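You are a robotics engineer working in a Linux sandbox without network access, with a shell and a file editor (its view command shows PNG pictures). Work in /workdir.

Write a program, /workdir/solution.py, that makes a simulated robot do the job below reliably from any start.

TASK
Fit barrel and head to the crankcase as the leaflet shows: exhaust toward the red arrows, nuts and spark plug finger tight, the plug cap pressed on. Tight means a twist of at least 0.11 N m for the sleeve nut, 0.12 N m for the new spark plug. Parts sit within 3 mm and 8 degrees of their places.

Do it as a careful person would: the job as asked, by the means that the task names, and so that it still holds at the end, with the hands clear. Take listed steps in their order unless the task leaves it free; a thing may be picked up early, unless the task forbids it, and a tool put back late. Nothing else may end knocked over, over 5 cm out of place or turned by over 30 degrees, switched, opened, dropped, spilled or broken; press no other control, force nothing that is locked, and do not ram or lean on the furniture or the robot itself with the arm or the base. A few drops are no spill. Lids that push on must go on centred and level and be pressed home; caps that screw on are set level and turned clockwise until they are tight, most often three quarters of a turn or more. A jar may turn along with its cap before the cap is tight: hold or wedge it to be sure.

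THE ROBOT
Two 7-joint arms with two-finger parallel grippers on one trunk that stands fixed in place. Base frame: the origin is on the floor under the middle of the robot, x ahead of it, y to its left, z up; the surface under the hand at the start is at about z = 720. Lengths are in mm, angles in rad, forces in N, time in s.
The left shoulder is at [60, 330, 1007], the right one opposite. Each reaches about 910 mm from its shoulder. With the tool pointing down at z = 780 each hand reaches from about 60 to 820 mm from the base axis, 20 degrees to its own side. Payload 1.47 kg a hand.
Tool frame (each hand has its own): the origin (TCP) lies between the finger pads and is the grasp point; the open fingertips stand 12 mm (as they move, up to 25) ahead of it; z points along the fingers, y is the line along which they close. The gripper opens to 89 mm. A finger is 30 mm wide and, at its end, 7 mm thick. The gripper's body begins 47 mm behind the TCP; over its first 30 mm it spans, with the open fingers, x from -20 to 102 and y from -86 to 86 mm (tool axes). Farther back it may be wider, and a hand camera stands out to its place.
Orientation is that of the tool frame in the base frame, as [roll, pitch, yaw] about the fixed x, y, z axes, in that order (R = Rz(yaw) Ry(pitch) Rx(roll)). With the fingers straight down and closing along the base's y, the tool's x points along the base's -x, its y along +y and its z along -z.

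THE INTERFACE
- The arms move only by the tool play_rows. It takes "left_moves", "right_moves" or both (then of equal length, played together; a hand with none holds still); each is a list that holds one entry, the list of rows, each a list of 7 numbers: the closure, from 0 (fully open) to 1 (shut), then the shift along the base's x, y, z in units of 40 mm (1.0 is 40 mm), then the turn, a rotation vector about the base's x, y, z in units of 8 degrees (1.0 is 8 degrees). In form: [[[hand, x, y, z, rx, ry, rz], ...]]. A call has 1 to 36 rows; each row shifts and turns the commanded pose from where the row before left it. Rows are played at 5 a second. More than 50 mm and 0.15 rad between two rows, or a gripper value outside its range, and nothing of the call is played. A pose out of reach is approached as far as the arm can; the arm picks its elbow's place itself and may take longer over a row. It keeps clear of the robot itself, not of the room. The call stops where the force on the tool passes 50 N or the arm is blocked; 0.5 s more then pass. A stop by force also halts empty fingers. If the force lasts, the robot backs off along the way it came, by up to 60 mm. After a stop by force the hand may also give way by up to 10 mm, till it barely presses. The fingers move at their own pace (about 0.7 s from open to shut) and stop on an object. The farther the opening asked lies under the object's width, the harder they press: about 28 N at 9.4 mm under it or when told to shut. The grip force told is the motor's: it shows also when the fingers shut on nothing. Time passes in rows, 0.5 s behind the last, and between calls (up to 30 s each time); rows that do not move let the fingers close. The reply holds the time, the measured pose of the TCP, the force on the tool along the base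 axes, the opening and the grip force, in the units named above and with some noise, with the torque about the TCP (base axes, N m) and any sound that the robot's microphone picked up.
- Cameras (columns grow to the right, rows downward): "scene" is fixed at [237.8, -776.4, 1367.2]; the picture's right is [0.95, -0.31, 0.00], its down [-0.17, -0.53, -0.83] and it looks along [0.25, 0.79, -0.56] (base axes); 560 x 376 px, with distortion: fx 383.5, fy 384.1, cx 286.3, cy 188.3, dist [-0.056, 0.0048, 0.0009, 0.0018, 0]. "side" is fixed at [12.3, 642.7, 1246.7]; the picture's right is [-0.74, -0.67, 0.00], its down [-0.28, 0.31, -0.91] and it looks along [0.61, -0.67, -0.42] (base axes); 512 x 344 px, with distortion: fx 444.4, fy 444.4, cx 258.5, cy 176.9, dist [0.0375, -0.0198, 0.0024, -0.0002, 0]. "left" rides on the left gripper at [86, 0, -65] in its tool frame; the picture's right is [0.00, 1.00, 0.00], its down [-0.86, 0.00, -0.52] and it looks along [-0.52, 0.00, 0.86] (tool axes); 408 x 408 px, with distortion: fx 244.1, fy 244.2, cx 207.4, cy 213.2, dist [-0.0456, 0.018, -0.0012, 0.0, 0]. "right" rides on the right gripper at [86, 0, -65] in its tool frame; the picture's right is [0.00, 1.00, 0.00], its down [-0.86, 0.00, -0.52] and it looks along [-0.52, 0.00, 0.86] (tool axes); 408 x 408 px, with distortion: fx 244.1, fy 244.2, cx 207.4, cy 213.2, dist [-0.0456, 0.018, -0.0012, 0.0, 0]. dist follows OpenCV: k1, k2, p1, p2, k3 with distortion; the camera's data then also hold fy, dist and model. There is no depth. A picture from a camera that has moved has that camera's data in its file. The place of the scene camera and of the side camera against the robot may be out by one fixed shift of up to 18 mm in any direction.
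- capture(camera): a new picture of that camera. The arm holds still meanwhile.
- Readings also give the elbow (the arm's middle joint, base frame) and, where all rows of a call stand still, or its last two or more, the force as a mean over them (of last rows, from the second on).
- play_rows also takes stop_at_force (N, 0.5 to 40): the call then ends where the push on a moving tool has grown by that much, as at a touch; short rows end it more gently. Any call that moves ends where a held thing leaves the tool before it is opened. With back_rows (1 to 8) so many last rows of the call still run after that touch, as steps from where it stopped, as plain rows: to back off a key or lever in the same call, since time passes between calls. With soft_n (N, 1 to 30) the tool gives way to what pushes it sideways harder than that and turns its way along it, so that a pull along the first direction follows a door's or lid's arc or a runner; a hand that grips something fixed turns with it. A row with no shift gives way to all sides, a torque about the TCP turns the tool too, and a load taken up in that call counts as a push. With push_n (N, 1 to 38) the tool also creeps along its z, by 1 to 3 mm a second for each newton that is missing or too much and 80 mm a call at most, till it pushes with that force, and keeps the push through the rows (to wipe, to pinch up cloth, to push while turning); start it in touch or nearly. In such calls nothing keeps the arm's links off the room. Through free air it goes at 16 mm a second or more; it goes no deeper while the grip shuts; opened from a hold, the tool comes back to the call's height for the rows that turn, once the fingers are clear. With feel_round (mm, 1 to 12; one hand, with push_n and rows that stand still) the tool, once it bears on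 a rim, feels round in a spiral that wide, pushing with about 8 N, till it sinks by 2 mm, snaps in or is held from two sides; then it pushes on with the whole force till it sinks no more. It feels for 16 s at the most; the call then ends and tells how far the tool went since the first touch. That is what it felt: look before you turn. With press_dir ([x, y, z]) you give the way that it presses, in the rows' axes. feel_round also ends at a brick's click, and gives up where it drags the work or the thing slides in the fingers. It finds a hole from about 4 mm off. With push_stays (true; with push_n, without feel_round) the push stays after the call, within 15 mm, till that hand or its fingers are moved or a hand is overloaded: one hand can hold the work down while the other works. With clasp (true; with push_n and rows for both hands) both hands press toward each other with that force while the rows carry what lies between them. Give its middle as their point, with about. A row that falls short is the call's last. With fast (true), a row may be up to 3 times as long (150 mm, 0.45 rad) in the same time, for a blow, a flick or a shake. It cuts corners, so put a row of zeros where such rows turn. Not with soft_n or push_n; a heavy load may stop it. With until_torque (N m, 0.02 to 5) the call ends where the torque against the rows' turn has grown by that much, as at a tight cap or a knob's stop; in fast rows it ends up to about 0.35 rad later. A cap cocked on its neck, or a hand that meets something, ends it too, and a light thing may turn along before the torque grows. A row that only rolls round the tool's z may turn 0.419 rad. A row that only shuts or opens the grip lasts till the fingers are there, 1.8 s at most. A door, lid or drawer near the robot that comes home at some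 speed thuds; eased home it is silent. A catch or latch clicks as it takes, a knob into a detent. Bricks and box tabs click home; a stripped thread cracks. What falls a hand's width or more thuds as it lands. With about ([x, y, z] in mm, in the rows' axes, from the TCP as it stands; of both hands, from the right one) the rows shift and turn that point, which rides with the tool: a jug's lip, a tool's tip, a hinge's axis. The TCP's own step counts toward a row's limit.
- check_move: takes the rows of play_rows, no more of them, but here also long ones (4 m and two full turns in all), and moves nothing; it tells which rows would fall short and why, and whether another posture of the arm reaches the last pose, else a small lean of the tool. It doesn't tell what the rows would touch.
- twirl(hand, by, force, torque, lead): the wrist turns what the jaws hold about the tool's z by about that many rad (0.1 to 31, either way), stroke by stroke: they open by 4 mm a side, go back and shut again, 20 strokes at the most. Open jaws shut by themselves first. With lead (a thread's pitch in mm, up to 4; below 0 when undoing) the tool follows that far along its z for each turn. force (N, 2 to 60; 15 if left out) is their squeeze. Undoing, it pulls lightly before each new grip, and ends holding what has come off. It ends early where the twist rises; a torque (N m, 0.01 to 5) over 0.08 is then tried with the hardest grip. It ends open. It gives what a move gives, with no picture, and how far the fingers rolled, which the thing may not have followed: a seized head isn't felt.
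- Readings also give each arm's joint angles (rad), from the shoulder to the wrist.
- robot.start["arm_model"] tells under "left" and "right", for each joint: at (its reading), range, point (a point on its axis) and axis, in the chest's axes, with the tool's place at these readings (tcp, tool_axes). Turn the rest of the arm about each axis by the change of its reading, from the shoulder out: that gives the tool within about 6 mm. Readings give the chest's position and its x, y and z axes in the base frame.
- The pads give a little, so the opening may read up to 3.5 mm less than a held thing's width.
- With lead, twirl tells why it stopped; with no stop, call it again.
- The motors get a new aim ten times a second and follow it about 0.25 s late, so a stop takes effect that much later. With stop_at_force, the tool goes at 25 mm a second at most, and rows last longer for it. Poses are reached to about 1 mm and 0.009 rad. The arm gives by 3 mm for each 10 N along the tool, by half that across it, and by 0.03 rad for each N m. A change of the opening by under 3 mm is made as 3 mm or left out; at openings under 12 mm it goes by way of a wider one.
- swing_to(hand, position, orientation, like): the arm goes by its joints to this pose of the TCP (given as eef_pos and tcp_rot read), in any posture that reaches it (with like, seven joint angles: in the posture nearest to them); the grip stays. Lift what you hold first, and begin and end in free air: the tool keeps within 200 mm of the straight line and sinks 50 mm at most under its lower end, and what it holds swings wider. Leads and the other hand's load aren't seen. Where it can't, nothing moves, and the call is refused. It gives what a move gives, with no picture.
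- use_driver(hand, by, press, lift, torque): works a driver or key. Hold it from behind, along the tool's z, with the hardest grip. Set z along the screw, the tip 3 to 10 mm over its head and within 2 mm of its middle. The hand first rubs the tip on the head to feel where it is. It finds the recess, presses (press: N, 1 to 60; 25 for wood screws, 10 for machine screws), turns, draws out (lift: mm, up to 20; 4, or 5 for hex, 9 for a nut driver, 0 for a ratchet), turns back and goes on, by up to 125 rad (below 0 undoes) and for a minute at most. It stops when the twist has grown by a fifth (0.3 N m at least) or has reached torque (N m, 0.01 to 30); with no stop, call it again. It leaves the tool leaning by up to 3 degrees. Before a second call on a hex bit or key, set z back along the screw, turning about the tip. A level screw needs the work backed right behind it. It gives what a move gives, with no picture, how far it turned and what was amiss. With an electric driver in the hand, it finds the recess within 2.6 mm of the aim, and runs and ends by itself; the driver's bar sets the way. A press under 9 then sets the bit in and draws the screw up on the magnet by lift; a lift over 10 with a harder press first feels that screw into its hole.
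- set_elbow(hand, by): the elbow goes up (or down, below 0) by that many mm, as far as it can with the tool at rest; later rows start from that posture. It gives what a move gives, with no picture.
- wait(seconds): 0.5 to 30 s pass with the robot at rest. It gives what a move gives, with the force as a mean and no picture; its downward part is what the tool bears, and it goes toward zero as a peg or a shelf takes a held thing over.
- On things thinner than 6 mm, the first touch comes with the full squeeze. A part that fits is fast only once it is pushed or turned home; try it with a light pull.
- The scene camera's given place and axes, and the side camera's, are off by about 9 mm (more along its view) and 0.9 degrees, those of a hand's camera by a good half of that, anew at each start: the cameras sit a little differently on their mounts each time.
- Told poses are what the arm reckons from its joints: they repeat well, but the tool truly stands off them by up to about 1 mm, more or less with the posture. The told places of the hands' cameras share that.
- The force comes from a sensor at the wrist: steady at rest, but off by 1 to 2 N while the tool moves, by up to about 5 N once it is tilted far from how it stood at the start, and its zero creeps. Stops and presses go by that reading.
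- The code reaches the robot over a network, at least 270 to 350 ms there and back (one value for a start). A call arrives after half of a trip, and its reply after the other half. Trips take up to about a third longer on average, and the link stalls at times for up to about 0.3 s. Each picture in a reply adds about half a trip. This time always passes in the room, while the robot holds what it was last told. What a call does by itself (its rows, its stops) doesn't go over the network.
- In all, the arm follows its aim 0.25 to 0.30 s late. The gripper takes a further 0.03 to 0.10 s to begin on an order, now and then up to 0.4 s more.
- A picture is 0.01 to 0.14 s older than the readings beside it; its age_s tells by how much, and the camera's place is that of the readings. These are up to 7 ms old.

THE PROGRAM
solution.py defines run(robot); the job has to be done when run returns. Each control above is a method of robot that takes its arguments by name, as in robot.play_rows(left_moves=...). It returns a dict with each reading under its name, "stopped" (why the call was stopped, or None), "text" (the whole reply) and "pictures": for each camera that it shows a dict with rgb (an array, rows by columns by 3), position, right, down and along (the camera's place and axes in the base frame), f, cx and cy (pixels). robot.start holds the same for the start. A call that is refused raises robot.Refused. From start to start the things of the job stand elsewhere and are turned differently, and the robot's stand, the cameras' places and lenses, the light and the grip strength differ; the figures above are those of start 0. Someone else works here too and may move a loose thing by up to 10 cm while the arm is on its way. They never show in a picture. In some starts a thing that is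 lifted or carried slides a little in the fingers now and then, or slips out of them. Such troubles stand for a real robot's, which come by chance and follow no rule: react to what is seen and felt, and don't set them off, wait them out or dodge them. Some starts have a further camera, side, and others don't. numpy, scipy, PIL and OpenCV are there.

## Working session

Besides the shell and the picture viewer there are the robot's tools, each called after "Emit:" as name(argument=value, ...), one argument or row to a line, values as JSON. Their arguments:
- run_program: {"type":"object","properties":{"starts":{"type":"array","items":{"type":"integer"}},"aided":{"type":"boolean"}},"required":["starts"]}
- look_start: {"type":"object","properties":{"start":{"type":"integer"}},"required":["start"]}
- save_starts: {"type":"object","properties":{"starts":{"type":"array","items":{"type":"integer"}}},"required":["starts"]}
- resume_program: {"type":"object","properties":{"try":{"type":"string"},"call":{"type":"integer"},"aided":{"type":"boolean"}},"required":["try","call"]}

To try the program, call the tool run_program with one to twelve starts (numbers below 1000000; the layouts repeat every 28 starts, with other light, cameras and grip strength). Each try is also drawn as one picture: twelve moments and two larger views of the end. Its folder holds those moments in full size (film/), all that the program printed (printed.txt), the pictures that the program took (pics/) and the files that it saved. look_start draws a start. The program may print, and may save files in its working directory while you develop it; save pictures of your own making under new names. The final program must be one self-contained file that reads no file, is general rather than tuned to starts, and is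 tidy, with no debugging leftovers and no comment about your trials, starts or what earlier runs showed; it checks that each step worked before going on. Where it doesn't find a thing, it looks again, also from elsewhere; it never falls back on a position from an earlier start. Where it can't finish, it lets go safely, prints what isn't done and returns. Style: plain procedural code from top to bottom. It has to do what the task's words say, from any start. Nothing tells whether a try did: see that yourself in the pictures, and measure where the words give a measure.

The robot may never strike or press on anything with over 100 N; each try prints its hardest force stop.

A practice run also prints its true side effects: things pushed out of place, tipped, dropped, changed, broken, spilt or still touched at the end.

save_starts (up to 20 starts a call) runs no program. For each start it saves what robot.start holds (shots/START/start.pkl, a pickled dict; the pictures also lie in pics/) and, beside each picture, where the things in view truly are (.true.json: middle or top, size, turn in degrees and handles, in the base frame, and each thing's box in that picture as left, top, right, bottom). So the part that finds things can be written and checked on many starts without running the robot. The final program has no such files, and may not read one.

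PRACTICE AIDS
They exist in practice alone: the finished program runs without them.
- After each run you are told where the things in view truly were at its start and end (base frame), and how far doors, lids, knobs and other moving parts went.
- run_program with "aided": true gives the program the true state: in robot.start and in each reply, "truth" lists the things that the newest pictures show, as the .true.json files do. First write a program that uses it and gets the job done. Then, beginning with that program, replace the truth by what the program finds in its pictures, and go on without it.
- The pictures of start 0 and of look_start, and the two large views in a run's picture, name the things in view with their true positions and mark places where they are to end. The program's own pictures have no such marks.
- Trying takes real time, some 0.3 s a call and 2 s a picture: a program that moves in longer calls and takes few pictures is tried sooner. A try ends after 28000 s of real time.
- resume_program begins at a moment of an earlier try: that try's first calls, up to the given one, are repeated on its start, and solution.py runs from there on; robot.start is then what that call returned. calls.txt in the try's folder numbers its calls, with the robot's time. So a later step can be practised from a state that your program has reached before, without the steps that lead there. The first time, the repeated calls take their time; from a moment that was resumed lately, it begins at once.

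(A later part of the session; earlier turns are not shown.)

Emit:
run_program(
  starts=[841,843,845,847,849,851,853,855,857,859],
  aided=true,
)

```text
start 841: the program ran to its end; ended at 443 s after 238 calls; force stops 0; side effects: none; picture: runs/041_start841/film.png
truly, at the start (base frame, mm): base gasket middle [463.0, 510.0, 745.0], turned -90.0 degrees; cylinder barrel middle [311.0, 635.0, 773.0], turned 177.0 degrees; head gasket middle [463.0, 625.0, 745.0], turned -90.0 degrees; finned head middle [243.0, 342.0, 751.0], turned 12.0 degrees; washer middle [463.0, 165.0, 743.0], turned -90.0 degrees; washer middle [463.0, 115.0, 743.0], turned -90.0 degrees; washer middle [463.0, 65.0, 743.0], turned -90.0 degrees; washer middle [463.0, 15.0, 743.0], turned -90.0 degrees; sleeve nut middle [246.0, 9.0, 739.0], turned 25.0 degrees; sleeve nut middle [546.0, 304.0, 737.0], turned 2.0 degrees; sleeve nut middle [386.0, -9.0, 739.0], turned 12.0 degrees; sleeve nut middle [433.0, 169.0, 739.0], turned -2.0 degrees; new spark plug middle [536.0, 71.0, 735.0], turned -8.0 degrees; plug cap middle [297.0, 6.0, 742.0], turned 74.0 degrees; leaflet middle [642.0, 515.0, 995.0], turned -90.0 degrees; crankcase middle [393.0, 325.0, 835.0], turned -90.0 degrees
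truly, at the end (base frame, mm): base gasket middle [393.0, 325.0, 829.0], turned -91.0 degrees; cylinder barrel middle [378.0, 532.0, 781.0], turned 80.0 degrees; head gasket middle [463.0, 625.0, 745.0], turned -90.0 degrees; finned head middle [243.0, 342.0, 751.0], turned 12.0 degrees; washer middle [463.0, 165.0, 743.0], turned -90.0 degrees; washer middle [463.0, 115.0, 743.0], turned -90.0 degrees; washer middle [463.0, 65.0, 743.0], turned -90.0 degrees; washer middle [463.0, 15.0, 743.0], turned -90.0 degrees; sleeve nut middle [246.0, 9.0, 739.0], turned 22.0 degrees; sleeve nut middle [546.0, 304.0, 737.0], turned 2.0 degrees; sleeve nut middle [386.0, -9.0, 739.0], turned 10.0 degrees; sleeve nut middle [433.0, 169.0, 739.0], turned -3.0 degrees; new spark plug middle [536.0, 71.0, 735.0], turned -8.0 degrees; plug cap middle [299.0, 8.0, 742.0], turned 47.0 degrees; leaflet middle [642.0, 515.0, 995.0], turned -90.0 degrees; crankcase middle [393.0, 325.0, 835.0], turned -90.0 degrees
237: Stopped: dev stop. Not done: barrel, head gasket, head, washer, washer, washer, washer, nut, nut, nut, nut, plug, cap.

start 843: the program ran to its end; ended at 290 s after 171 calls; force stops 0; side effects: none; picture: runs/041_start843/film.png
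truly, at the start (base frame, mm): base gasket middle [763.0, 160.0, 745.0], turned -90.0 degrees; cylinder barrel middle [626.0, 155.0, 773.0], turned -90.0 degrees; head gasket middle [763.0, 275.0, 745.0], turned -90.0 degrees; finned head middle [659.0, 329.0, 751.0], turned 90.0 degrees; washer middle [763.0, -185.0, 743.0], turned -90.0 degrees; washer middle [763.0, -235.0, 743.0], turned -90.0 degrees; washer middle [763.0, -285.0, 743.0], turned -90.0 degrees; washer middle [763.0, -335.0, 743.0], turned -90.0 degrees; sleeve nut middle [857.0, -29.0, 727.0], turned 7.0 degrees; sleeve nut middle [747.0, -404.0, 739.0], turned -53.0 degrees; sleeve nut middle [654.0, -340.0, 739.0], turned -132.0 degrees; sleeve nut middle [562.0, -235.0, 739.0], turned -6.0 degrees; new spark plug middle [556.0, 8.0, 742.0], turned -123.0 degrees; plug cap middle [634.0, -156.0, 742.0], turned -61.0 degrees; crankcase middle [693.0, -25.0, 835.0], turned -90.0 degrees; engine board middle [663.0, -25.0, 734.0], turned -90.0 degrees
truly, at the end (base frame, mm): base gasket middle [693.0, -25.0, 829.0], turned -90.0 degrees; cylinder barrel middle [681.0, -25.0, 860.0], turned -90.0 degrees; head gasket middle [763.0, 275.0, 745.0], turned -90.0 degrees; finned head middle [659.0, 329.0, 751.0], turned 90.0 degrees; washer middle [763.0, -185.0, 743.0], turned -90.0 degrees; washer middle [763.0, -235.0, 743.0], turned -90.0 degrees; washer middle [763.0, -285.0, 743.0], turned -90.0 degrees; washer middle [763.0, -335.0, 743.0], turned -90.0 degrees; sleeve nut middle [857.0, -29.0, 727.0], turned 7.0 degrees; sleeve nut middle [747.0, -404.0, 739.0], turned -52.0 degrees; sleeve nut middle [654.0, -340.0, 739.0], turned -124.0 degrees; sleeve nut middle [562.0, -235.0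, 739.0], turned -8.0 degrees; new spark plug middle [556.0, 8.0, 742.0], turned -123.0 degrees; plug cap middle [637.0, -155.0, 742.0], turned 19.0 degrees

start 845: the program ran to its end; ended at 394 s after 199 calls; force stops 0; side effects: none; picture: runs/041_start845/film.png
truly, at the start (base frame, mm): base gasket middle [613.0, 260.0, 745.0], turned -90.0 degrees; cylinder barrel middle [410.0, 251.0, 773.0], turned -70.0 degrees; head gasket middle [613.0, 375.0, 745.0], turned -90.0 degrees; finned head middle [413.0, 422.0, 751.0], turned 149.0 degrees; washer middle [613.0, -85.0, 743.0], turned -90.0 degrees; washer middle [613.0, -135.0, 743.0], turned -90.0 degrees; washer middle [613.0, -185.0, 743.0], turned -90.0 degrees; washer middle [613.0, -235.0, 743.0], turned -90.0 degrees; sleeve nut middle [465.0, -147.0, 739.0], turned 110.0 degrees; sleeve nut middle [671.0, 50.0, 739.0], turned 16.0 degrees; sleeve nut middle [664.0, -153.0, 739.0], turned -171.0 degrees; sleeve nut middle [429.0, 62.0, 739.0], turned -5.0 degrees; new spark plug middle [575.0, -65.0, 742.0], turned -34.0 degrees; plug cap middle [558.0, -285.0, 742.0], turned -131.0 degrees; crankcase middle [543.0, 75.0, 835.0], turned -90.0 degrees; hammer middle [835.0, -127.0, 861.0], turned -93.0 degrees
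truly, at the end (base frame, mm): base gasket middle [543.0, 75.0, 829.0], turned -91.0 degrees; cylinder barrel middle [459.0, 259.0, 777.0], turned 33.0 degrees; head gasket middle [613.0, 375.0, 745.0], turned -90.0 degrees; finned head middle [413.0, 422.0, 751.0], turned 149.0 degrees; washer middle [613.0, -85.0, 743.0], turned -90.0 degrees; sleeve nut middle [465.0, -147.0, 739.0], turned 106.0 degrees; sleeve nut middle [671.0, 50.0, 739.0], turned 16.0 degrees; sleeve nut middle [664.0, -153.0, 739.0], turned -170.0 degrees; sleeve nut middle [429.0, 62.0, 739.0], turned -4.0 degrees; new spark plug middle [575.0, -65.0, 742.0], turned -34.0 degrees; plug cap middle [556.0, -283.0, 742.0], turned 140.0 degrees; clutch cover middle [506.0, -617.0, 740.0], turned -90.0 degrees
198: Stopped: dev stop. Not done: barrel, head gasket, head, washer, washer, washer, washer, nut, nut, nut, nut, plug, cap.

start 847: the program ran to its end; ended at 424 s after 229 calls; force stops 0; side effects: none; picture: runs/041_start847/film.png
truly, at the start (base frame, mm): base gasket middle [763.0, 210.0, 745.0], turned -90.0 degrees; cylinder barrel middle [626.0, 205.0, 773.0], turned -90.0 degrees; head gasket middle [763.0, 325.0, 745.0], turned -90.0 degrees; finned head middle [614.0, 386.0, 751.0], turned -59.0 degrees; washer middle [763.0, -185.0, 743.0], turned -90.0 degrees; washer middle [763.0, -235.0, 743.0], turned -90.0 degrees; washer middle [763.0, -285.0, 743.0], turned -90.0 degrees; sleeve nut middle [671.0, -212.0, 739.0], turned 33.0 degrees; sleeve nut middle [564.0, 96.0, 739.0], turned -58.0 degrees; sleeve nut middle [538.0, -76.0, 739.0], turned -156.0 degrees; sleeve nut middle [584.0, -290.0, 739.0], turned 12.0 degrees; new spark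 plug middle [730.0, -330.0, 742.0], turned 154.0 degrees; plug cap middle [568.0, -229.0, 742.0], turned 120.0 degrees; clutch cover middle [656.0, -667.0, 740.0], turned -90.0 degrees
truly, at the end (base frame, mm): base gasket middle [693.0, 25.0, 829.0], turned -90.0 degrees; cylinder barrel middle [681.0, 25.0, 860.0], turned -90.0 degrees; head gasket middle [763.0, 325.0, 745.0], turned -90.0 degrees; finned head middle [614.0, 386.0, 751.0], turned -59.0 degrees; washer middle [763.0, -135.0, 743.0], turned -90.0 degrees; washer middle [763.0, -185.0, 743.0], turned -90.0 degrees; washer middle [763.0, -235.0, 743.0], turned -90.0 degrees; washer middle [763.0, -285.0, 743.0], turned -90.0 degrees; sleeve nut middle [671.0, -212.0, 739.0], turned 28.0 degrees; sleeve nut middle [564.0, 96.0, 739.0], turned -55.0 degrees; sleeve nut middle [538.0, -76.0, 739.0], turned -150.0 degrees; sleeve nut middle [584.0, -290.0, 739.0], turned 9.0 degrees; new spark plug middle [730.0, -330.0, 742.0], turned 154.0 degrees; plug cap middle [570.0, -227.0, 742.0], turned 34.0 degrees

start 849: the program ran to its end; ended at 287 s after 171 calls; force stops 0; side effects: none; picture: runs/041_start849/film.png
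truly, at the start (base frame, mm): base gasket middle [563.0, 110.0, 745.0], turned -90.0 degrees; cylinder barrel middle [396.0, 111.0, 773.0], turned 116.0 degrees; head gasket middle [563.0, 225.0, 745.0], turned -90.0 degrees; finned head middle [443.0, 240.0, 751.0], turned -90.0 degrees; washer middle [563.0, -235.0, 743.0], turned -90.0 degrees; washer middle [563.0, -285.0, 743.0], turned -90.0 degrees; washer middle [563.0, -335.0, 743.0], turned -90.0 degrees; washer middle [563.0, -385.0, 743.0], turned -90.0 degrees; sleeve nut middle [381.0, -174.0, 739.0], turned 59.0 degrees; sleeve nut middle [640.0, -74.0, 727.0], turned 15.0 degrees; sleeve nut middle [451.0, -424.0, 739.0], turned -58.0 degrees; sleeve nut middle [382.0, -294.0, 739.0], turned 95.0 degrees; new spark plug middle [337.0, -364.0, 742.0], turned 93.0 degrees; plug cap middle [381.0, -231.0, 742.0], turned 43.0 degrees; crankcase middle [493.0, -75.0, 835.0], turned -90.0 degrees; leaflet middle [742.0, 115.0, 995.0], turned -90.0 degrees
truly, at the end (base frame, mm): base gasket middle [493.0, -75.0, 829.0], turned -91.0 degrees; cylinder barrel middle [481.0, -76.0, 860.0], turned -90.0 degrees; head gasket middle [563.0, 225.0, 745.0], turned -90.0 degrees; finned head middle [443.0, 240.0, 751.0], turned -90.0 degrees; sleeve nut middle [381.0, -174.0, 739.0], turned 50.0 degrees; sleeve nut middle [640.0, -74.0, 727.0], turned 15.0 degrees; sleeve nut middle [451.0, -424.0, 739.0], turned -52.0 degrees; sleeve nut middle [382.0, -294.0, 739.0], turned 85.0 degrees; new spark plug middle [337.0, -364.0, 742.0], turned 92.0 degrees; plug cap middle [384.0, -231.0, 742.0], turned -6.0 degrees; old engine middle [686.0, 644.0, 852.0], turned -90.0 degrees; spark plug middle [641.0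, 451.0, 926.0], turned -90.0 degrees

start 851: the program ran to its end; ended at 286 s after 174 calls; force stops 0; side effects: none; picture: runs/041_start851/film.png
truly, at the start (base frame, mm): base gasket middle [713.0, 160.0, 745.0], turned -90.0 degrees; cylinder barrel middle [565.0, 153.0, 773.0], turned -108.0 degrees; head gasket middle [713.0, 275.0, 745.0], turned -90.0 degrees; finned head middle [550.0, 327.0, 751.0], turned 121.0 degrees; washer middle [713.0, -185.0, 743.0], turned -90.0 degrees; washer middle [713.0, -235.0, 743.0], turned -90.0 degrees; washer middle [713.0, -285.0, 743.0], turned -90.0 degrees; washer middle [713.0, -335.0, 743.0], turned -90.0 degrees; sleeve nut middle [506.0, -211.0, 739.0], turned -131.0 degrees; sleeve nut middle [716.0, -373.0, 739.0], turned 179.0 degrees; sleeve nut middle [572.0, -147.0, 739.0], turned 3.0 degrees; sleeve nut middle [611.0, -181.0, 739.0], turned -35.0 degrees; new spark plug middle [539.0, -37.0, 744.0], turned -131.0 degrees; plug cap middle [614.0, -351.0, 742.0], turned -140.0 degrees
truly, at the end (base frame, mm): base gasket middle [643.0, -25.0, 829.0], turned -90.0 degrees; cylinder barrel middle [631.0, -25.0, 860.0], turned -89.0 degrees; head gasket middle [713.0, 275.0, 745.0], turned -90.0 degrees; finned head middle [550.0, 327.0, 751.0], turned 121.0 degrees; washer middle [713.0, -185.0, 743.0], turned -90.0 degrees; washer middle [713.0, -235.0, 743.0], turned -90.0 degrees; washer middle [713.0, -285.0, 743.0], turned -90.0 degrees; washer middle [713.0, -335.0, 743.0], turned -90.0 degrees; sleeve nut middle [506.0, -211.0, 739.0], turned -122.0 degrees; sleeve nut middle [716.0, -373.0, 739.0], turned -177.0 degrees; sleeve nut middle [572.0, -147.0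, 739.0], turned 0.0 degrees; sleeve nut middle [611.0, -181.0, 739.0], turned -34.0 degrees; new spark plug middle [539.0, -37.0, 743.0], turned -130.0 degrees; plug cap middle [612.0, -352.0, 742.0], turned -153.0 degrees

start 853: the program ran to its end; ended at 286 s after 171 calls; force stops 0; side effects: none; picture: runs/041_start853/film.png
truly, at the start (base frame, mm): base gasket middle [663.0, 110.0, 745.0], turned -90.0 degrees; cylinder barrel middle [537.0, 153.0, 773.0], turned -107.0 degrees; head gasket middle [663.0, 225.0, 745.0], turned -90.0 degrees; finned head middle [469.0, 286.0, 751.0], turned 82.0 degrees; washer middle [663.0, -235.0, 743.0], turned -90.0 degrees; washer middle [663.0, -285.0, 743.0], turned -90.0 degrees; washer middle [663.0, -335.0, 743.0], turned -90.0 degrees; washer middle [663.0, -385.0, 743.0], turned -90.0 degrees; sleeve nut middle [702.0, -282.0, 739.0], turned -91.0 degrees; sleeve nut middle [492.0, -232.0, 739.0], turned 89.0 degrees; sleeve nut middle [434.0, -89.0, 739.0], turned -72.0 degrees; sleeve nut middle [712.0, -174.0, 739.0], turned -77.0 degrees; new spark plug middle [538.0, -428.0, 742.0], turned -175.0 degrees; plug cap middle [586.0, -191.0, 742.0], turned 164.0 degrees; crankcase middle [593.0, -75.0, 835.0], turned -90.0 degrees
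truly, at the end (base frame, mm): base gasket middle [593.0, -75.0, 829.0], turned -90.0 degrees; cylinder barrel middle [581.0, -75.0, 860.0], turned -90.0 degrees; head gasket middle [663.0, 225.0, 745.0], turned -90.0 degrees; finned head middle [469.0, 286.0, 751.0], turned 82.0 degrees; washer middle [663.0, -235.0, 743.0], turned -90.0 degrees; washer middle [663.0, -285.0, 743.0], turned -90.0 degrees; washer middle [663.0, -335.0, 743.0], turned -90.0 degrees; washer middle [663.0, -385.0, 743.0], turned -90.0 degrees; sleeve nut middle [702.0, -282.0, 739.0], turned -87.0 degrees; sleeve nut middle [492.0, -232.0, 739.0], turned 85.0 degrees; sleeve nut middle [434.0, -89.0, 739.0], turned -70.0 degrees; sleeve nut middle [712.0, -174.0, 739.0], turned -70.0 degrees; new spark plug middle [538.0, -428.0, 742.0], turned -175.0 degrees; plug cap middle [587.0, -189.0, 742.0], turned 77.0 degrees

start 855: the program ran to its end; ended at 320 s after 189 calls; force stops 0; side effects: none; picture: runs/041_start855/film.png
truly, at the start (base frame, mm): base gasket middle [763.0, 210.0, 745.0], turned -90.0 degrees; cylinder barrel middle [607.0, 237.0, 773.0], turned -32.0 degrees; head gasket middle [763.0, 325.0, 745.0], turned -90.0 degrees; finned head middle [662.0, 390.0, 751.0], turned 88.0 degrees; washer middle [763.0, -235.0, 743.0], turned -90.0 degrees; washer middle [763.0, -285.0, 743.0], turned -90.0 degrees; sleeve nut middle [733.0, -100.0, 739.0], turned -48.0 degrees; sleeve nut middle [823.0, -193.0, 739.0], turned 33.0 degrees; sleeve nut middle [763.0, -357.0, 739.0], turned 56.0 degrees; sleeve nut middle [741.0, -320.0, 739.0], turned 72.0 degrees; new spark plug middle [552.0, 37.0, 742.0], turned 92.0 degrees; plug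 cap middle [591.0, -136.0, 742.0], turned 53.0 degrees; clutch cover middle [656.0, -667.0, 740.0], turned -90.0 degrees
truly, at the end (base frame, mm): base gasket middle [693.0, 25.0, 829.0], turned -90.0 degrees; cylinder barrel middle [681.0, 25.0, 860.0], turned -90.0 degrees; head gasket middle [763.0, 325.0, 745.0], turned -90.0 degrees; finned head middle [662.0, 390.0, 751.0], turned 88.0 degrees; washer middle [763.0, -135.0, 743.0], turned -90.0 degrees; sleeve nut middle [733.0, -100.0, 739.0], turned -46.0 degrees; sleeve nut middle [823.0, -193.0, 739.0], turned 33.0 degrees; sleeve nut middle [763.0, -357.0, 739.0], turned 49.0 degrees; sleeve nut middle [741.0, -320.0, 739.0], turned 64.0 degrees; new spark plug middle [553.0, 37.0, 742.0], turned 91.0 degrees; plug cap middle [593.0, -138.0, 742.0], turned -36.0 degrees

start 857: the program ran to its end; ended at 410 s after 214 calls; force stops 0; side effects: none; picture: runs/041_start857/film.png
truly, at the start (base frame, mm): base gasket middle [713.0, 160.0, 745.0], turned -90.0 degrees; cylinder barrel middle [545.0, 147.0, 773.0], turned -11.0 degrees; head gasket middle [713.0, 275.0, 745.0], turned -90.0 degrees; finned head middle [562.0, 292.0, 751.0], turned 70.0 degrees; washer middle [713.0, -185.0, 743.0], turned -90.0 degrees; washer middle [713.0, -235.0, 743.0], turned -90.0 degrees; washer middle [713.0, -285.0, 743.0], turned -90.0 degrees; washer middle [713.0, -335.0, 743.0], turned -90.0 degrees; sleeve nut middle [515.0, -274.0, 739.0], turned 84.0 degrees; sleeve nut middle [632.0, -137.0, 739.0], turned -83.0 degrees; sleeve nut middle [588.0, -378.0, 739.0], turned 95.0 degrees; sleeve nut middle [683.0, -373.0, 739.0], turned 110.0 degrees; new spark plug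 middle [720.0, -378.0, 742.0], turned 102.0 degrees; plug cap middle [626.0, -402.0, 742.0], turned 34.0 degrees; crankcase middle [643.0, -25.0, 835.0], turned -90.0 degrees
truly, at the end (base frame, mm): base gasket middle [643.0, -25.0, 829.0], turned -90.0 degrees; cylinder barrel middle [521.0, 86.0, 775.0], turned -12.0 degrees; head gasket middle [713.0, 275.0, 745.0], turned -90.0 degrees; finned head middle [562.0, 292.0, 751.0], turned 70.0 degrees; washer middle [713.0, -185.0, 743.0], turned -90.0 degrees; washer middle [713.0, -235.0, 743.0], turned -90.0 degrees; washer middle [713.0, -285.0, 743.0], turned -90.0 degrees; washer middle [713.0, -335.0, 743.0], turned -90.0 degrees; sleeve nut middle [515.0, -274.0, 739.0], turned 87.0 degrees; sleeve nut middle [632.0, -137.0, 739.0], turned -86.0 degrees; sleeve nut middle [588.0, -378.0, 739.0], turned 98.0 degrees; sleeve nut middle [683.0, -373.0, 739.0], turned 113.0 degrees; new spark plug middle [720.0, -378.0, 742.0], turned 102.0 degrees; plug cap middle [625.0, -400.0, 742.0], turned 122.0 degrees
211: Stopped: dev stop. Not done: barrel, head gasket, head, washer, washer, washer, washer, nut, nut, nut, nut, plug, cap.

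start 859: the program ran to its end; ended at 379 s after 195 calls; force stops 0; side effects: none; picture: runs/041_start859/film.png
truly, at the start (base frame, mm): base gasket middle [563.0, 210.0, 745.0], turned -90.0 degrees; cylinder barrel middle [399.0, 214.0, 773.0], turned 63.0 degrees; head gasket middle [563.0, 325.0, 745.0], turned -90.0 degrees; finned head middle [436.0, 382.0, 751.0], turned 171.0 degrees; washer middle [563.0, -135.0, 743.0], turned -90.0 degrees; washer middle [563.0, -185.0, 743.0], turned -90.0 degrees; washer middle [563.0, -235.0, 743.0], turned -90.0 degrees; washer middle [563.0, -285.0, 743.0], turned -90.0 degrees; sleeve nut middle [398.0, -273.0, 739.0], turned 67.0 degrees; sleeve nut middle [459.0, -193.0, 739.0], turned -114.0 degrees; sleeve nut middle [607.0, -106.0, 739.0], turned -89.0 degrees; sleeve nut middle [388.0, -148.0, 739.0], turned 41.0 degrees; new spark plug middle [361.0, -189.0, 742.0], turned 171.0 degrees; plug cap middle [476.0, -320.0, 742.0], turned -18.0 degrees; crankcase middle [493.0, 25.0, 835.0], turned -90.0 degrees; engine board middle [463.0, 25.0, 734.0], turned -90.0 degrees
truly, at the end (base frame, mm): base gasket middle [492.0, 26.0, 829.0], turned -90.0 degrees; cylinder barrel middle [497.0, 196.0, 782.0], turned 12.0 degrees; head gasket middle [563.0, 325.0, 745.0], turned -90.0 degrees; finned head middle [436.0, 382.0, 751.0], turned 171.0 degrees; washer middle [563.0, -135.0, 743.0], turned -90.0 degrees; washer middle [563.0, -185.0, 743.0], turned -90.0 degrees; washer middle [563.0, -235.0, 743.0], turned -90.0 degrees; washer middle [563.0, -285.0, 743.0], turned -90.0 degrees; sleeve nut middle [398.0, -273.0, 739.0], turned 59.0 degrees; sleeve nut middle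 [459.0, -193.0, 739.0], turned -102.0 degrees; sleeve nut middle [607.0, -106.0, 739.0], turned -78.0 degrees; sleeve nut middle [388.0, -148.0, 739.0], turned 36.0 degrees; new spark plug middle [361.0, -189.0, 742.0], turned 171.0 degrees; plug cap middle [477.0, -318.0, 742.0], turned 69.0 degrees; spark plug middle [641.0, 551.0, 926.0], turned -90.0 degrees
194: Stopped: dev stop. Not done: barrel, head gasket, head, washer, washer, washer, washer, nut, nut, nut, nut, plug, cap.
```

```bash
cd /workdir; ls runs | tail -12; wc -l src/*.py; for s in 841 845 857 859; do echo == $s; grep -E "RES|TROUBLE|DONE|CRASH|HEARD" runs/041_start$s/log.txt | cut -c1-220 | tail -22; done
```

```text
040_start581
040_start586
041_start841
041_start843
041_start845
041_start847
041_start849
041_start851
041_start853
041_start855
041_start857
041_start859
  461 src/a_base.py
  295 src/b_vision.py
  320 src/c_plan.py
  350 src/d_find.py
  315 src/e_hand.py
  178 src/y_main.py
 1919 total
== 841
109 170 DONE base gasket cpu 14
109 170 RES ok base gasket 0
127 200 RES drop barrel 0.37 [-32.5 155.5 962.7]
128 202 HEARD thud
131 205 TROUBLE dropped on purpose travel<put_on
157 263 TROUBLE no barrel was found run
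183 319 TROUBLE no barrel was found run
210 378 TROUBLE no barrel was found run
237 439 TROUBLE no barrel was found run
237 439 RES failed barrel
237 439 TROUBLE dev stop run
== 845
77 132 DONE base gasket cpu 14
77 132 RES ok base gasket 0
94 162 TROUBLE the left arm did not get where it was sent (stopped (left hand): the held thing left the tool; the commanded pose is now the measured one) travel<put_on
120 215 TROUBLE no barrel was found run
147 276 TROUBLE no barrel was found run
172 333 TROUBLE no barrel was found run
198 389 TROUBLE no barrel was found run
198 389 RES failed barrel
198 389 TROUBLE dev stop run
== 857
93 156 DONE base gasket cpu 18
93 156 RES ok base gasket 0
111 187 TROUBLE the left hand did not get where it was sent (stopped in row 5 (left hand): the held thing left the tool; the commanded pose is now the measured one) travel<put_on
139 247 TROUBLE no barrel was found run
152 274 TROUBLE the barrel is not where it was examine_barrel
181 335 TROUBLE no barrel was found run
211 400 TROUBLE no barrel was found run
211 400 RES failed barrel
211 400 TROUBLE dev stop run
== 859
71 114 DONE base gasket cpu 13
71 114 RES ok base gasket 0
87 141 RES drop barrel 0.33 [-69.5 151.1 964.7]
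88 143 HEARD thud
91 146 TROUBLE dropped on purpose travel<put_on
117 200 TROUBLE no barrel was found run
142 256 TROUBLE no barrel was found run
167 313 TROUBLE no barrel was found run
194 374 TROUBLE no barrel was found run
194 374 RES failed barrel
194 374 TROUBLE dev stop run
```

```bash
cd /workdir; cat src/d_find.py
```

```text
# ----------------------------------------------------------- finding things

def grid(middle, half_x, half_y, cell):
    """Points of a level plane; rows run along y."""
    x, y = np.meshgrid(np.arange(-half_x, half_x + cell / 2, cell), np.arange(-half_y, half_y + cell / 2, cell))
    return middle + np.stack([x, y, 0 * x], -1)


def plan_view(view, kind, points):
    """A channel of a picture, laid out on a grid of points, and which of them are in sight."""
    pixels = project(view, points).astype(np.float32)
    return cv2.remap(channel(view, kind), pixels, None, cv2.INTER_LINEAR), in_sight(view, pixels)


def search(views, shape, kind, points, yaws, count=3, blur=0.8):
    """The poses on a grid in which a flat shape lies best on the pictures' edges: (score, p, R), best first."""
    cell, slopes, cover = points[0, 1, 0] - points[0, 0, 0], 0, 0
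    for view in views:
        image, shown = plan_view(view, kind, points)
        slope = np.array(np.gradient(cv2.GaussianBlur(image, None, blur))[::-1])
        slopes, cover = slopes - shown * slope / (np.hypot(*slope) + 5 / (1 + blur)), cover + shown
    slopes, reach = np.float32(slopes / np.maximum(cover, 1) ** 0.8), int(np.hypot(*shape[:, :2].T).max() / cell) + 1
    scores = []
    for R in turn(UP, np.array(yaws, float)):
        column, row = np.round(shape[:, :3] @ R.T / cell).astype(int).T[:2] + reach
        stamps = np.zeros((2, 2 * reach + 1, 2 * reach + 1), np.float32)
        np.add.at(stamps, (slice(None), row, column), (shape[:, 3:6] @ R.T).T[:2] / len(shape))
        scores.append(sum(cv2.filter2D(slope, -1, stamp, borderType=cv2.BORDER_CONSTANT)
                          for slope, stamp in zip(slopes, stamps)))
    best, found = np.max(scores, 0), []
    for _ in range(count):
        row, column = np.unravel_index(best.argmax(), best.shape)
        found.append((best[row, column], points[row, column], turn(UP, yaws[np.argmax([s[row, column] for s in scores])])))
        cv2.circle(best, (int(column), int(row)), max(reach // 2, 2), -1, -1)
    return found


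def place_engine(p, R):
    W['engine'] = (np.array([p[0], p[1], 0.]), R)
    W['fixtures'] = fixtures()
    W['built']['studs'] = [block(at(*stud), 4, 4, STUD_TOP, DECK, 4) for stud in STUDS]
    W['built']['piston'] = [block(at(0, 0, 0), 23, 23, 873.5, corner=23)]


def spot_engine():
    """Finds the crankcase's green plate roughly; while the pictures leave a doubt, takes more from high up."""
    W['fixtures'] = {'bench': block([0, 0], 2000, 2000, 950, R=np.eye(3)),
                     'beyond': block([1100, 0], 500, 2000, 1200, R=np.eye(3))}
    views = [look(camera) for camera in W['robot'].start['pictures']]
    room, votes = grid(np.array([550., 50., PLATE]), 400, 600, 4), []
    for hand, x, y in ((None, 0, 0), ('left', 400, 100), ('right', 400, -100), ('left', 330, 300), ('right', 330, 0)):
        if hand:
            p, R = np.array([x, y, 1060.]), tool(180 - y / 8)
            go(hand, inverse(hand, p[None], R[None])[0][0], p, R)
            views = [look(hand)]
        votes += [(max(score - 0.3, 1e-3) * (2 if view['hand'] else 1), p)
                  for view in views for score, p, _ in search([view], PLATE_EDGE, 'green', room, [-5, 0, 5], 2, 2.5)]
        weights, places = map(np.array, zip(*votes))
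        agree = np.linalg.norm(places[:, None] - places, axis=2) < 55
        support = agree @ weights
        best = agree[support.argmax()]
        if support.max() > 0.4 + 1.5 * (agree @ (weights * ~best)).max():
            return np.average(places[best], 0, weights[best]), np.eye(3)
    raise Trouble('the crankcase was not found')


def calibrate(hand):
    """Measures how the hand's camera sits, by the fingers against the board, and the board's colour in its pictures."""
    side, found = np.sign(shoulder(hand)[1]), []
    spots = [at(-30, y, BOARD) for y in (-270, -200, -130, 130 * side, 250 * side, -300)]
    for spot in sorted(spots, key=lambda spot: np.linalg.norm(spot - shoulder(hand)) > 780):
        try:
            view = look_at(spot, UP, 235, hands=[hand], rays=[(-0.75, 0, 0.66)])
        except Trouble:
            continue
        pixels = project(view, grid(at(-30, 0, BOARD), 140, 360, 8))
        colours = np.array([sample(view['rgb'][..., k], pixels[in_sight(view, pixels)]) for k in range(3)]).T
        W['wood'][hand] = np.float32(np.median(colours / colours.mean(1, keepdims=True).clip(1), 0))
        found.append(mount_from_fingers(view))
        if sum(max(score - 0.75, 0) for _, _, score in found) > 0.25:
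            break
    if not found or max(score for _, _, score in found) < 0.6:
        raise Trouble('the %s camera could not be measured' % hand)
    places, axes, scores = map(np.array, zip(*found))
    W['mount'][hand] = (np.average(places, 0, scores ** 20), Rotation.from_matrix(axes).mean(scores ** 20).as_matrix())


def find_engine():
    """Finds the crankcase, and the side of it that the red arrows mark."""
    place_engine(*spot_engine())
    W['unseen'] = [block(at(-30, 0, 0), 190, 420, 825), block(at(0, 0, 0), 60, 60, 950)]
    for hand in HANDS:
        calibrate(hand)
    views = []
    for towards in ((-0.4, 0, 1), (0, 0.5, 1), (0, -0.5, 1), (0.3, 0, 1)):
        views.append(look_at(at(0, 0, STUD_TOP + 5), towards, 160))
        _, p, R = search(views, PLATE_EDGE, 'green', grid(at(0, 0, PLATE), 150, 160, 2), range(-12, 13, 3), 1)[0]
        p, R, score = fit(views, PLATE_BODY, 'green', p, R)
        sides = [min(np.percentile([plan_view(view, 'red', p + grid([-62, y, 0], 12, 16, 1.5) @ side.T)[0]
                                    for view in views], 97) for y in (-50, 50))
                 for side in R @ turn(UP, [0, 90, 180, 270])]
        if score > 0.55 and max(sides) > 15 + 2 * np.median(sides).clip(0):
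            place_engine(p, R)
            W['unseen'] = [block(at(-30, 240, 0), 190, 180, 825)]
            W['exhaust'] = R @ turn(UP, 90 * np.argmax(sides))
            return
    raise Trouble('the plate with the red arrows was not found')


def lying(yaw, slope=0.):
    """The axes of a nut, the plug or the cap whose top end points that way."""
    return turn(UP, yaw) @ turn([0, 1, 0], 90 - slope) @ turn(UP, 30)


def resting(name, p):
    """Where a part at about this place has its origin: on the rails or a peg, if it is thin and there, else on the ground."""
    heights = [z for x, y, z in HOLDERS.get(name, ()) if np.linalg.norm((at(x, y, z) - p)[:2]) < KINDS[name]['width'] / 3]
    return np.array([p[0], p[1], heights[0] if heights else ground(p) + KINDS[name]['rest']])


def patches(view, name, points):
    """Brass patches of about a nut's size, or red ones of the cap's, on a grid: (score, p, R)."""
    (red, shown), (brass, _), (grey, _) = (plan_view(view, kind, points) for kind in ('red', 'brass', 'grey'))
    mask = (brass > np.minimum(12 + 0.2 * grey, 42)) & (red < 0.55 * brass) if name == 'nut' else red > 15 + 0.55 * grey
    mask = cv2.morphologyEx(np.uint8(mask & shown), cv2.MORPH_CLOSE, np.ones((5, 5)))
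    count, labels = cv2.connectedComponents(cv2.morphologyEx(mask, cv2.MORPH_OPEN, np.ones((3, 3))))
    cell, found = points[0, 1, 0] - points[0, 0, 0], []
    for label in range(1, count):
        patch = points[labels == label]
        share = len(patch) * cell ** 2 / (560 if name == 'nut' else 900)
        if 0.2 < share < 3.5:
            spread, axes = np.linalg.eigh(np.cov(patch.T))
            if 2.2 ** 2 < spread[1] < 13 ** 2:
                steep = unit(view['place'] - patch.mean(0))[2]
                found.append((min(share, 1) * steep, patch.mean(0), lying(heading(axes[:, 2]))))
    return found


def plug_likeness(view, p, R):
    """How much a place looks like the plug: a white insulator, a grey hexagon and a dark thread in a row."""
    pieces = [p + np.outer(np.linspace(a, b, 9), R[:, 2]) for a, b in ((0, 22), (-19, -7), (-31, -24))]
    white, _, dark = (np.median(seen(view, 'grey', piece)) + 1 for piece in pieces)
    neutral = min(tint(view, 'steel', piece) for piece in pieces)
    return np.prod(np.clip([2.2 * (white - dark) / (white + dark), neutral / 0.22, white / 150], 0, 1))


# For each kind of part: the height at which it is looked for, the turns that are tried, and the least score.
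SOUGHT = {'base gasket': (745.5, range(0, 90, 10), 0.45), 'barrel': (815, range(0, 90, 6), 0.5),
          'head gasket': (745.5, range(0, 90, 10), 0.38), 'head': (760, range(0, 180, 6), 0.29),
          'washer': (743.6, [0], 0.68), 'nut': (740, None, 0.18), 'plug': (742, range(0, 360, 15), 0.5),
          'cap': (742, None, 0.2)}


def spot(view, name, middle, half_x, half_y):
    """What may be loose parts of one kind, in a stretch of the bench round that middle: (score, p, R)."""
    (height, yaws, least), kind = SOUGHT[name], KINDS[name]
    points = grid(middle * [1, 1, 0] + height * UP, half_x, half_y, 1.5)
    if name == 'plug':
        found = [(score, p, lying(heading(R[:, 0]))) for score, p, R in search([view], INSULATOR, 'white', points, yaws, 12)]
        found = [(score * plug_likeness(view, p, R), p, R) for score, p, R in found]
    elif yaws is None:
        found = patches(view, name, points)
    else:
        found = search([view], kind['shape'], kind['colour'], points, yaws, 5 if name == 'washer' else 1)
    solid = np.array([*map(W['fixtures'].get, ('case', 'shaft', 'far clutter')), *sum(W['built'].values(), [])])
    return [(score, p, R) for score, p, R in found if score > least and in_clear_view(view['place'][None], p, solid, 0)[0]]


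def loose(name):
    return [part for part in W['loose'] if part['kind'] == name]


def survey():
    """Looks over the board, and on from elsewhere while some are missing, and lists the parts still to be fitted."""
    views, found = [], {name: [] for name in W['wanted']}
    for k, (x, y, z) in enumerate([(-30, 270, 830), (125, 70, 745), (125, -70, 745), (-30, -270, 745), (-120, -30, 745),
                                   (-120, 300, 830), (-130, 110, 830), (90, -340, 745), (-130, -340, 745),
                                   (70, 320, 830), (0, -130, 745), (0, 130, 830)]):
        try:
            views.append(look_at(at(x, y, z) + W['shuffle'] * W['dice'].uniform(-5, 5, 3) * [1, 1, 0], UP, 1060 - z))
        except Trouble as trouble:
            print(trouble)
            continue
        parts = []
        for name in found:
            found[name] += [(*each, views[-1]) for each in spot(views[-1], name, at(-5, 0, 0), 200, 460)]
            apart = 24 if name in ('nut', 'washer') else np.inf
            for _, p, R, view in sorted(found[name], key=lambda each: -each[0]):
                if all(np.linalg.norm(p - part['p']) > apart for part in parts if part['kind'] == name):
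                    parts.append(dict(kind=name, p=p, R=R, view=view))
        if k >= 4 and all(sum(part['kind'] == name for part in parts) >= W['wanted'].count(name) for name in found):
            break
    if not views:
        raise Trouble('the board could not be looked at')
    for part in parts:
        kind, view = KINDS[part['kind']], part.pop('view')
        if 'radius' not in kind:
            part['p'], part['R'], _ = fit([view], kind['shape'], kind['colour'], resting(part['kind'], part['p']), part['R'])
        if part['kind'] == 'barrel':
            W['unseen'] = [block(part['p'], 71, 71, 795, corner=71)]
    W['loose'] = parts
    if not W['leaflet']:
        above = [view for view in views if (view['place'] - at(70, 0, 0)) @ W['engine'][1][:, 0] > 0]
        yaws = heading(W['engine'][1][:, 0]) + np.arange(-3, 3.1, 0.5)
        for score, p, R in search(above, LEAFLET_EDGE, 'light', grid(at(173, 110, 850), 20, 110, 1), yaws, 1, 2) if above else ():
            if score > 0.7:
                W['leaflet'] = (p * [1, 1, 0], R)
                W['fixtures'] = fixtures()


def cocked_gasket(name):
    """A list of the gasket that hangs tilted on the studs, if it does."""
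    kind, top = KINDS[name], at(0, 0, STUD_TOP + 1.5)
    views = [look_at(top, UP + side * W['exhaust'][:, 1], 160) for side in (0.3, -0.3)]
    p, R, score = max((fit(views, kind['shape'], kind['colour'], top - (0.55 * tilt + lower) * UP,
                           W['exhaust'] @ turn(UP, yaw) @ turn([0, 1, 0], tilt), (4, 4, 6, 8, 8, 2), (12, 8, 5, 3, 2))
                       for yaw in range(0, 360, 90) for tilt in (12, 24, 36) for lower in (0, 12)), key=lambda each: each[2])
    return [dict(kind=name, p=p, R=R)] if score > 0.36 and p[2] > STUD_TOP - 30 else []


def exhaust_seen(view, p, R):
    """Whether the brown stub shows at the barrel's -x side; None if the picture does not show that spot."""
    points = p + grid(np.array([-61., 0, -32]), 5, 6, 2).reshape(-1, 3) @ R.T
    body = np.array([block(p, 45, 45, p[2], R=R)])
    if in_clear_view(view['place'][None], points.mean(0), body, 0)[0] and in_sight(view, project(view, points)).all():
        red, steel = (np.median(seen(view, kind, points) / (seen(view, 'grey', points) + 3)) for kind in ('red', 'steel'))
        return bool(0.04 < min(red + 0.02, red + steel / 2) and red < 0.6)
    return None


def examine_barrel(part):
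    """Finds out on which side the barrel's exhaust is: from above, then from its likeliest sides, till two looks agree."""
    sides, votes, looked = part['R'] @ turn(UP, [0, 90, 180, 270]), np.zeros(4), np.zeros(4)
    for k in range(6):
        side = np.argmax(votes - looked)
        looked[side] += 1.5 * (k > 0)
        try:
            view = look_at(part['p'], UP - 0.4 * (k > 0) * sides[side][:, 0], 220, part)
        except Trouble as trouble:
            print(trouble)
            continue
        p, R, score = fit([view], BARREL, 'light', part['p'], part['R'], (3, 3, 0, 0, 0, 3))
        if score < 0.4 or np.linalg.norm(p - part['p']) > 6:
            raise Trouble('the barrel is not where it was')
        votes += [{True: 1, None: 0, False: -1}[exhaust_seen(view, p, axes)] for axes in sides]
        second, best = np.argsort(votes)[-2:]
        if votes[best] >= 2 + max(votes[second], 0):
            part['R'], W['unseen'] = sides[best], []
            return True
    raise Trouble("the barrel's exhaust was not found")


def outline(part):
    """The shape and channel by which a loose part is fitted; off the board, only the plug's insulator stands out."""
    ends = part['p'] + np.outer([-30, 30], part['R'][:, 2])
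    if part['kind'] == 'plug' and min(map(ground, ends)) < BOARD:
        return PLUG[3:4], 'white'
    return KINDS[part['kind']]['shape'], KINDS[part['kind']]['colour']


def fit_rod(part, views, spots):
    """Fits a nut, the plug or the cap, seen at these spots in the views, as lying, leaning or standing."""
    kind, (shape, colour), fits = KINDS[part['kind']], outline(part), []
    flat = ground(part['p']) + kind['rest']
    for height, slope, bonus in ((flat, 0, 0.1), (BOARD + 4, 25, 0), (BOARD + 4, -25, 0),
                                 (ground(part['p']) + kind['box'][1][2], 90, 0)):
        p = np.mean([on_level(view, project(view, place), height)[0] for view, place in zip(views, spots)], 0)
        p, R, score = fit(views, shape, colour, p, lying(heading(part['R'][:, 2]), slope), (9, 9, 2, 12, 12, 12),
                          (12, 8, 5, 3, 2))
        fits.append((score + bonus, p, R))
    score, p, R = max(fits, key=lambda each: each[0])
    if abs(R[2, 2]) < 0.12 and abs(p[2] - flat) < 3:
        p, R, _ = fit(views, shape, colour, resting(part['kind'], p), lying(heading(R[:, 2])), spans=(4, 3, 2))
    part.update(p=p, R=R)
    return score


def bore_seen(view, p, R):
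    """How much a bore's rim shows, spoke by spoke, in a nut's end at -z; None if the picture does not show that end well."""
    face, rings = p - 17 * R[:, 2], [ring(radius)[:, :3] for radius in (3.3, 5.2)]
    spots = face + (grid(np.zeros(3), 0.5, 0.5, 0.5).reshape(-1, 1, 1, 3) + rings) @ R.T
    if unit(view['place'] - face) @ -R[:, 2] > 0.34 and in_sight(view, project(view, spots)).all():
        inner, outer = np.moveaxis(seen(view, 'grey', spots), 1, 0)
        return np.percentile(1 - inner / (outer + 1e-6), 65, axis=1).max()
    return None


def groove_seen(view, p, R):
    """How dark a thin ring shows round the cap, near its end at +z."""
    front = unit(np.cross(R[:, 2], np.cross(view['place'] - p, R[:, 2])))
    rings = np.arange(4, 17, 0.25)[:, None, None] * R[:, 2] + 10 * turn(R[:, 2], np.arange(-40, 41, 10)) @ front
    shade = np.log(seen(view, 'grey', p + rings).mean(1) + 5)
    return (np.minimum(shade[:-12], shade[12:]) - shade[6:-6]).max()


def examine_rod(part):
    """Measures how a nut, the plug or the cap lies; returns whether it also showed which way round it is."""
    name, views, spots, axis = part['kind'], [], [], unit(part['R'][:, 2] * [1, 1, 0])
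    across = np.cross(UP, axis)
    for aside in [1.1 * axis, -1.1 * axis] * (name == 'nut') + [0.4 * across, -0.4 * across, 0.4 * axis, -0.4 * axis]:
        try:
            view = look_at(part['p'], UP + aside, 150 if name == 'nut' else 180, part)
        except Trouble as trouble:
            print(trouble)
            continue
        near = [each for each in spot(view, name, part['p'], 75, 75) if np.linalg.norm((each[1] - part['p'])[:2]) < 28]
        if near:
            _, p, R = min(near, key=lambda each: np.linalg.norm(each[1] - part['p']) - 20 * each[0])
            views, spots = views + [view], spots + [p]
            if len(views) == 1:
                part['R'] = R
        elif not views:
            break
        if len(views) > 1 and np.linalg.norm(views[-1]['place'] - views[0]['place']) > 45:
            break
    if not views or fit_rod(part, views, spots) < 0.45:
        raise Trouble('the %s is not where it was' % name)
    if name == 'plug':
        return True
    p, ways = part['p'], [part['R'], part['R'] @ turn([1, 0, 0], 180)]
    signs = [[(bore_seen if name == 'nut' else groove_seen)(view, p, R) for view in views] for R in ways]
    first, second = (max([each for each in end if each is not None], default=0.22) for end in signs)
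    part['R'] = ways[int(second > first)]
    return abs(first - second) > (0.09 if name == 'nut' else 0.05)


def fit_fallen(part, views):
    """Fits a gasket or the head as lying level, or, if that shows clearly better, as leaning on something."""
    kind, p, R = KINDS[part['kind']], part['p'], part['R']
    leans = (np.eye(3), *turn([1, 0, 0], [12, -12]), *turn([0, 1, 0], [12, -12]))
    p, R, score = max((fit(views, kind['shape'], kind['colour'], p * [1, 1, 0] + (BOARD + kind['rest'] + rise) * UP, lean @ R,
                           (6, 6, 6, 8, 8, 6), (12, 8, 5, 3, 2)) for rise in (2, 10) for lean in leans),
                      key=lambda each: each[2])
    level = fit(views, kind['shape'], kind['colour'], resting(part['kind'], p), turn(UP, heading(R[:, 0])), (6, 6, 0, 0, 0, 6))
    moved = np.linalg.norm(p - level[0]) > 2.5 or R[2, 2] < 0.998
    part['p'], part['R'] = (p, R) if moved and score > level[2] + (0.19 if level[0][2] > PLATE + 4 else 0.05) else level[:2]
    return max(score, level[2])


def examine(part):
    """Looks closely at a loose part, where the survey does not tell enough; returns whether its pose is now known."""
    if part['kind'] == 'barrel':
        return examine_barrel(part)
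    if W['shuffle'] and KINDS[part['kind']]['width'] > 25 and part['p'][2] < DECK:
        sides = turn(UP, heading(part['p'] - at(0, 0, 0)) + np.array([70, -70]))[:, :, 0]
        if fit_fallen(part, [look_at(part['p'] + 15 * UP, UP + 0.3 * side, 210, part) for side in sides]) < 0.3:
            raise Trouble('the %s is not where it was' % part['kind'])
    return 'radius' not in KINDS[part['kind']] or examine_rod(part)
```

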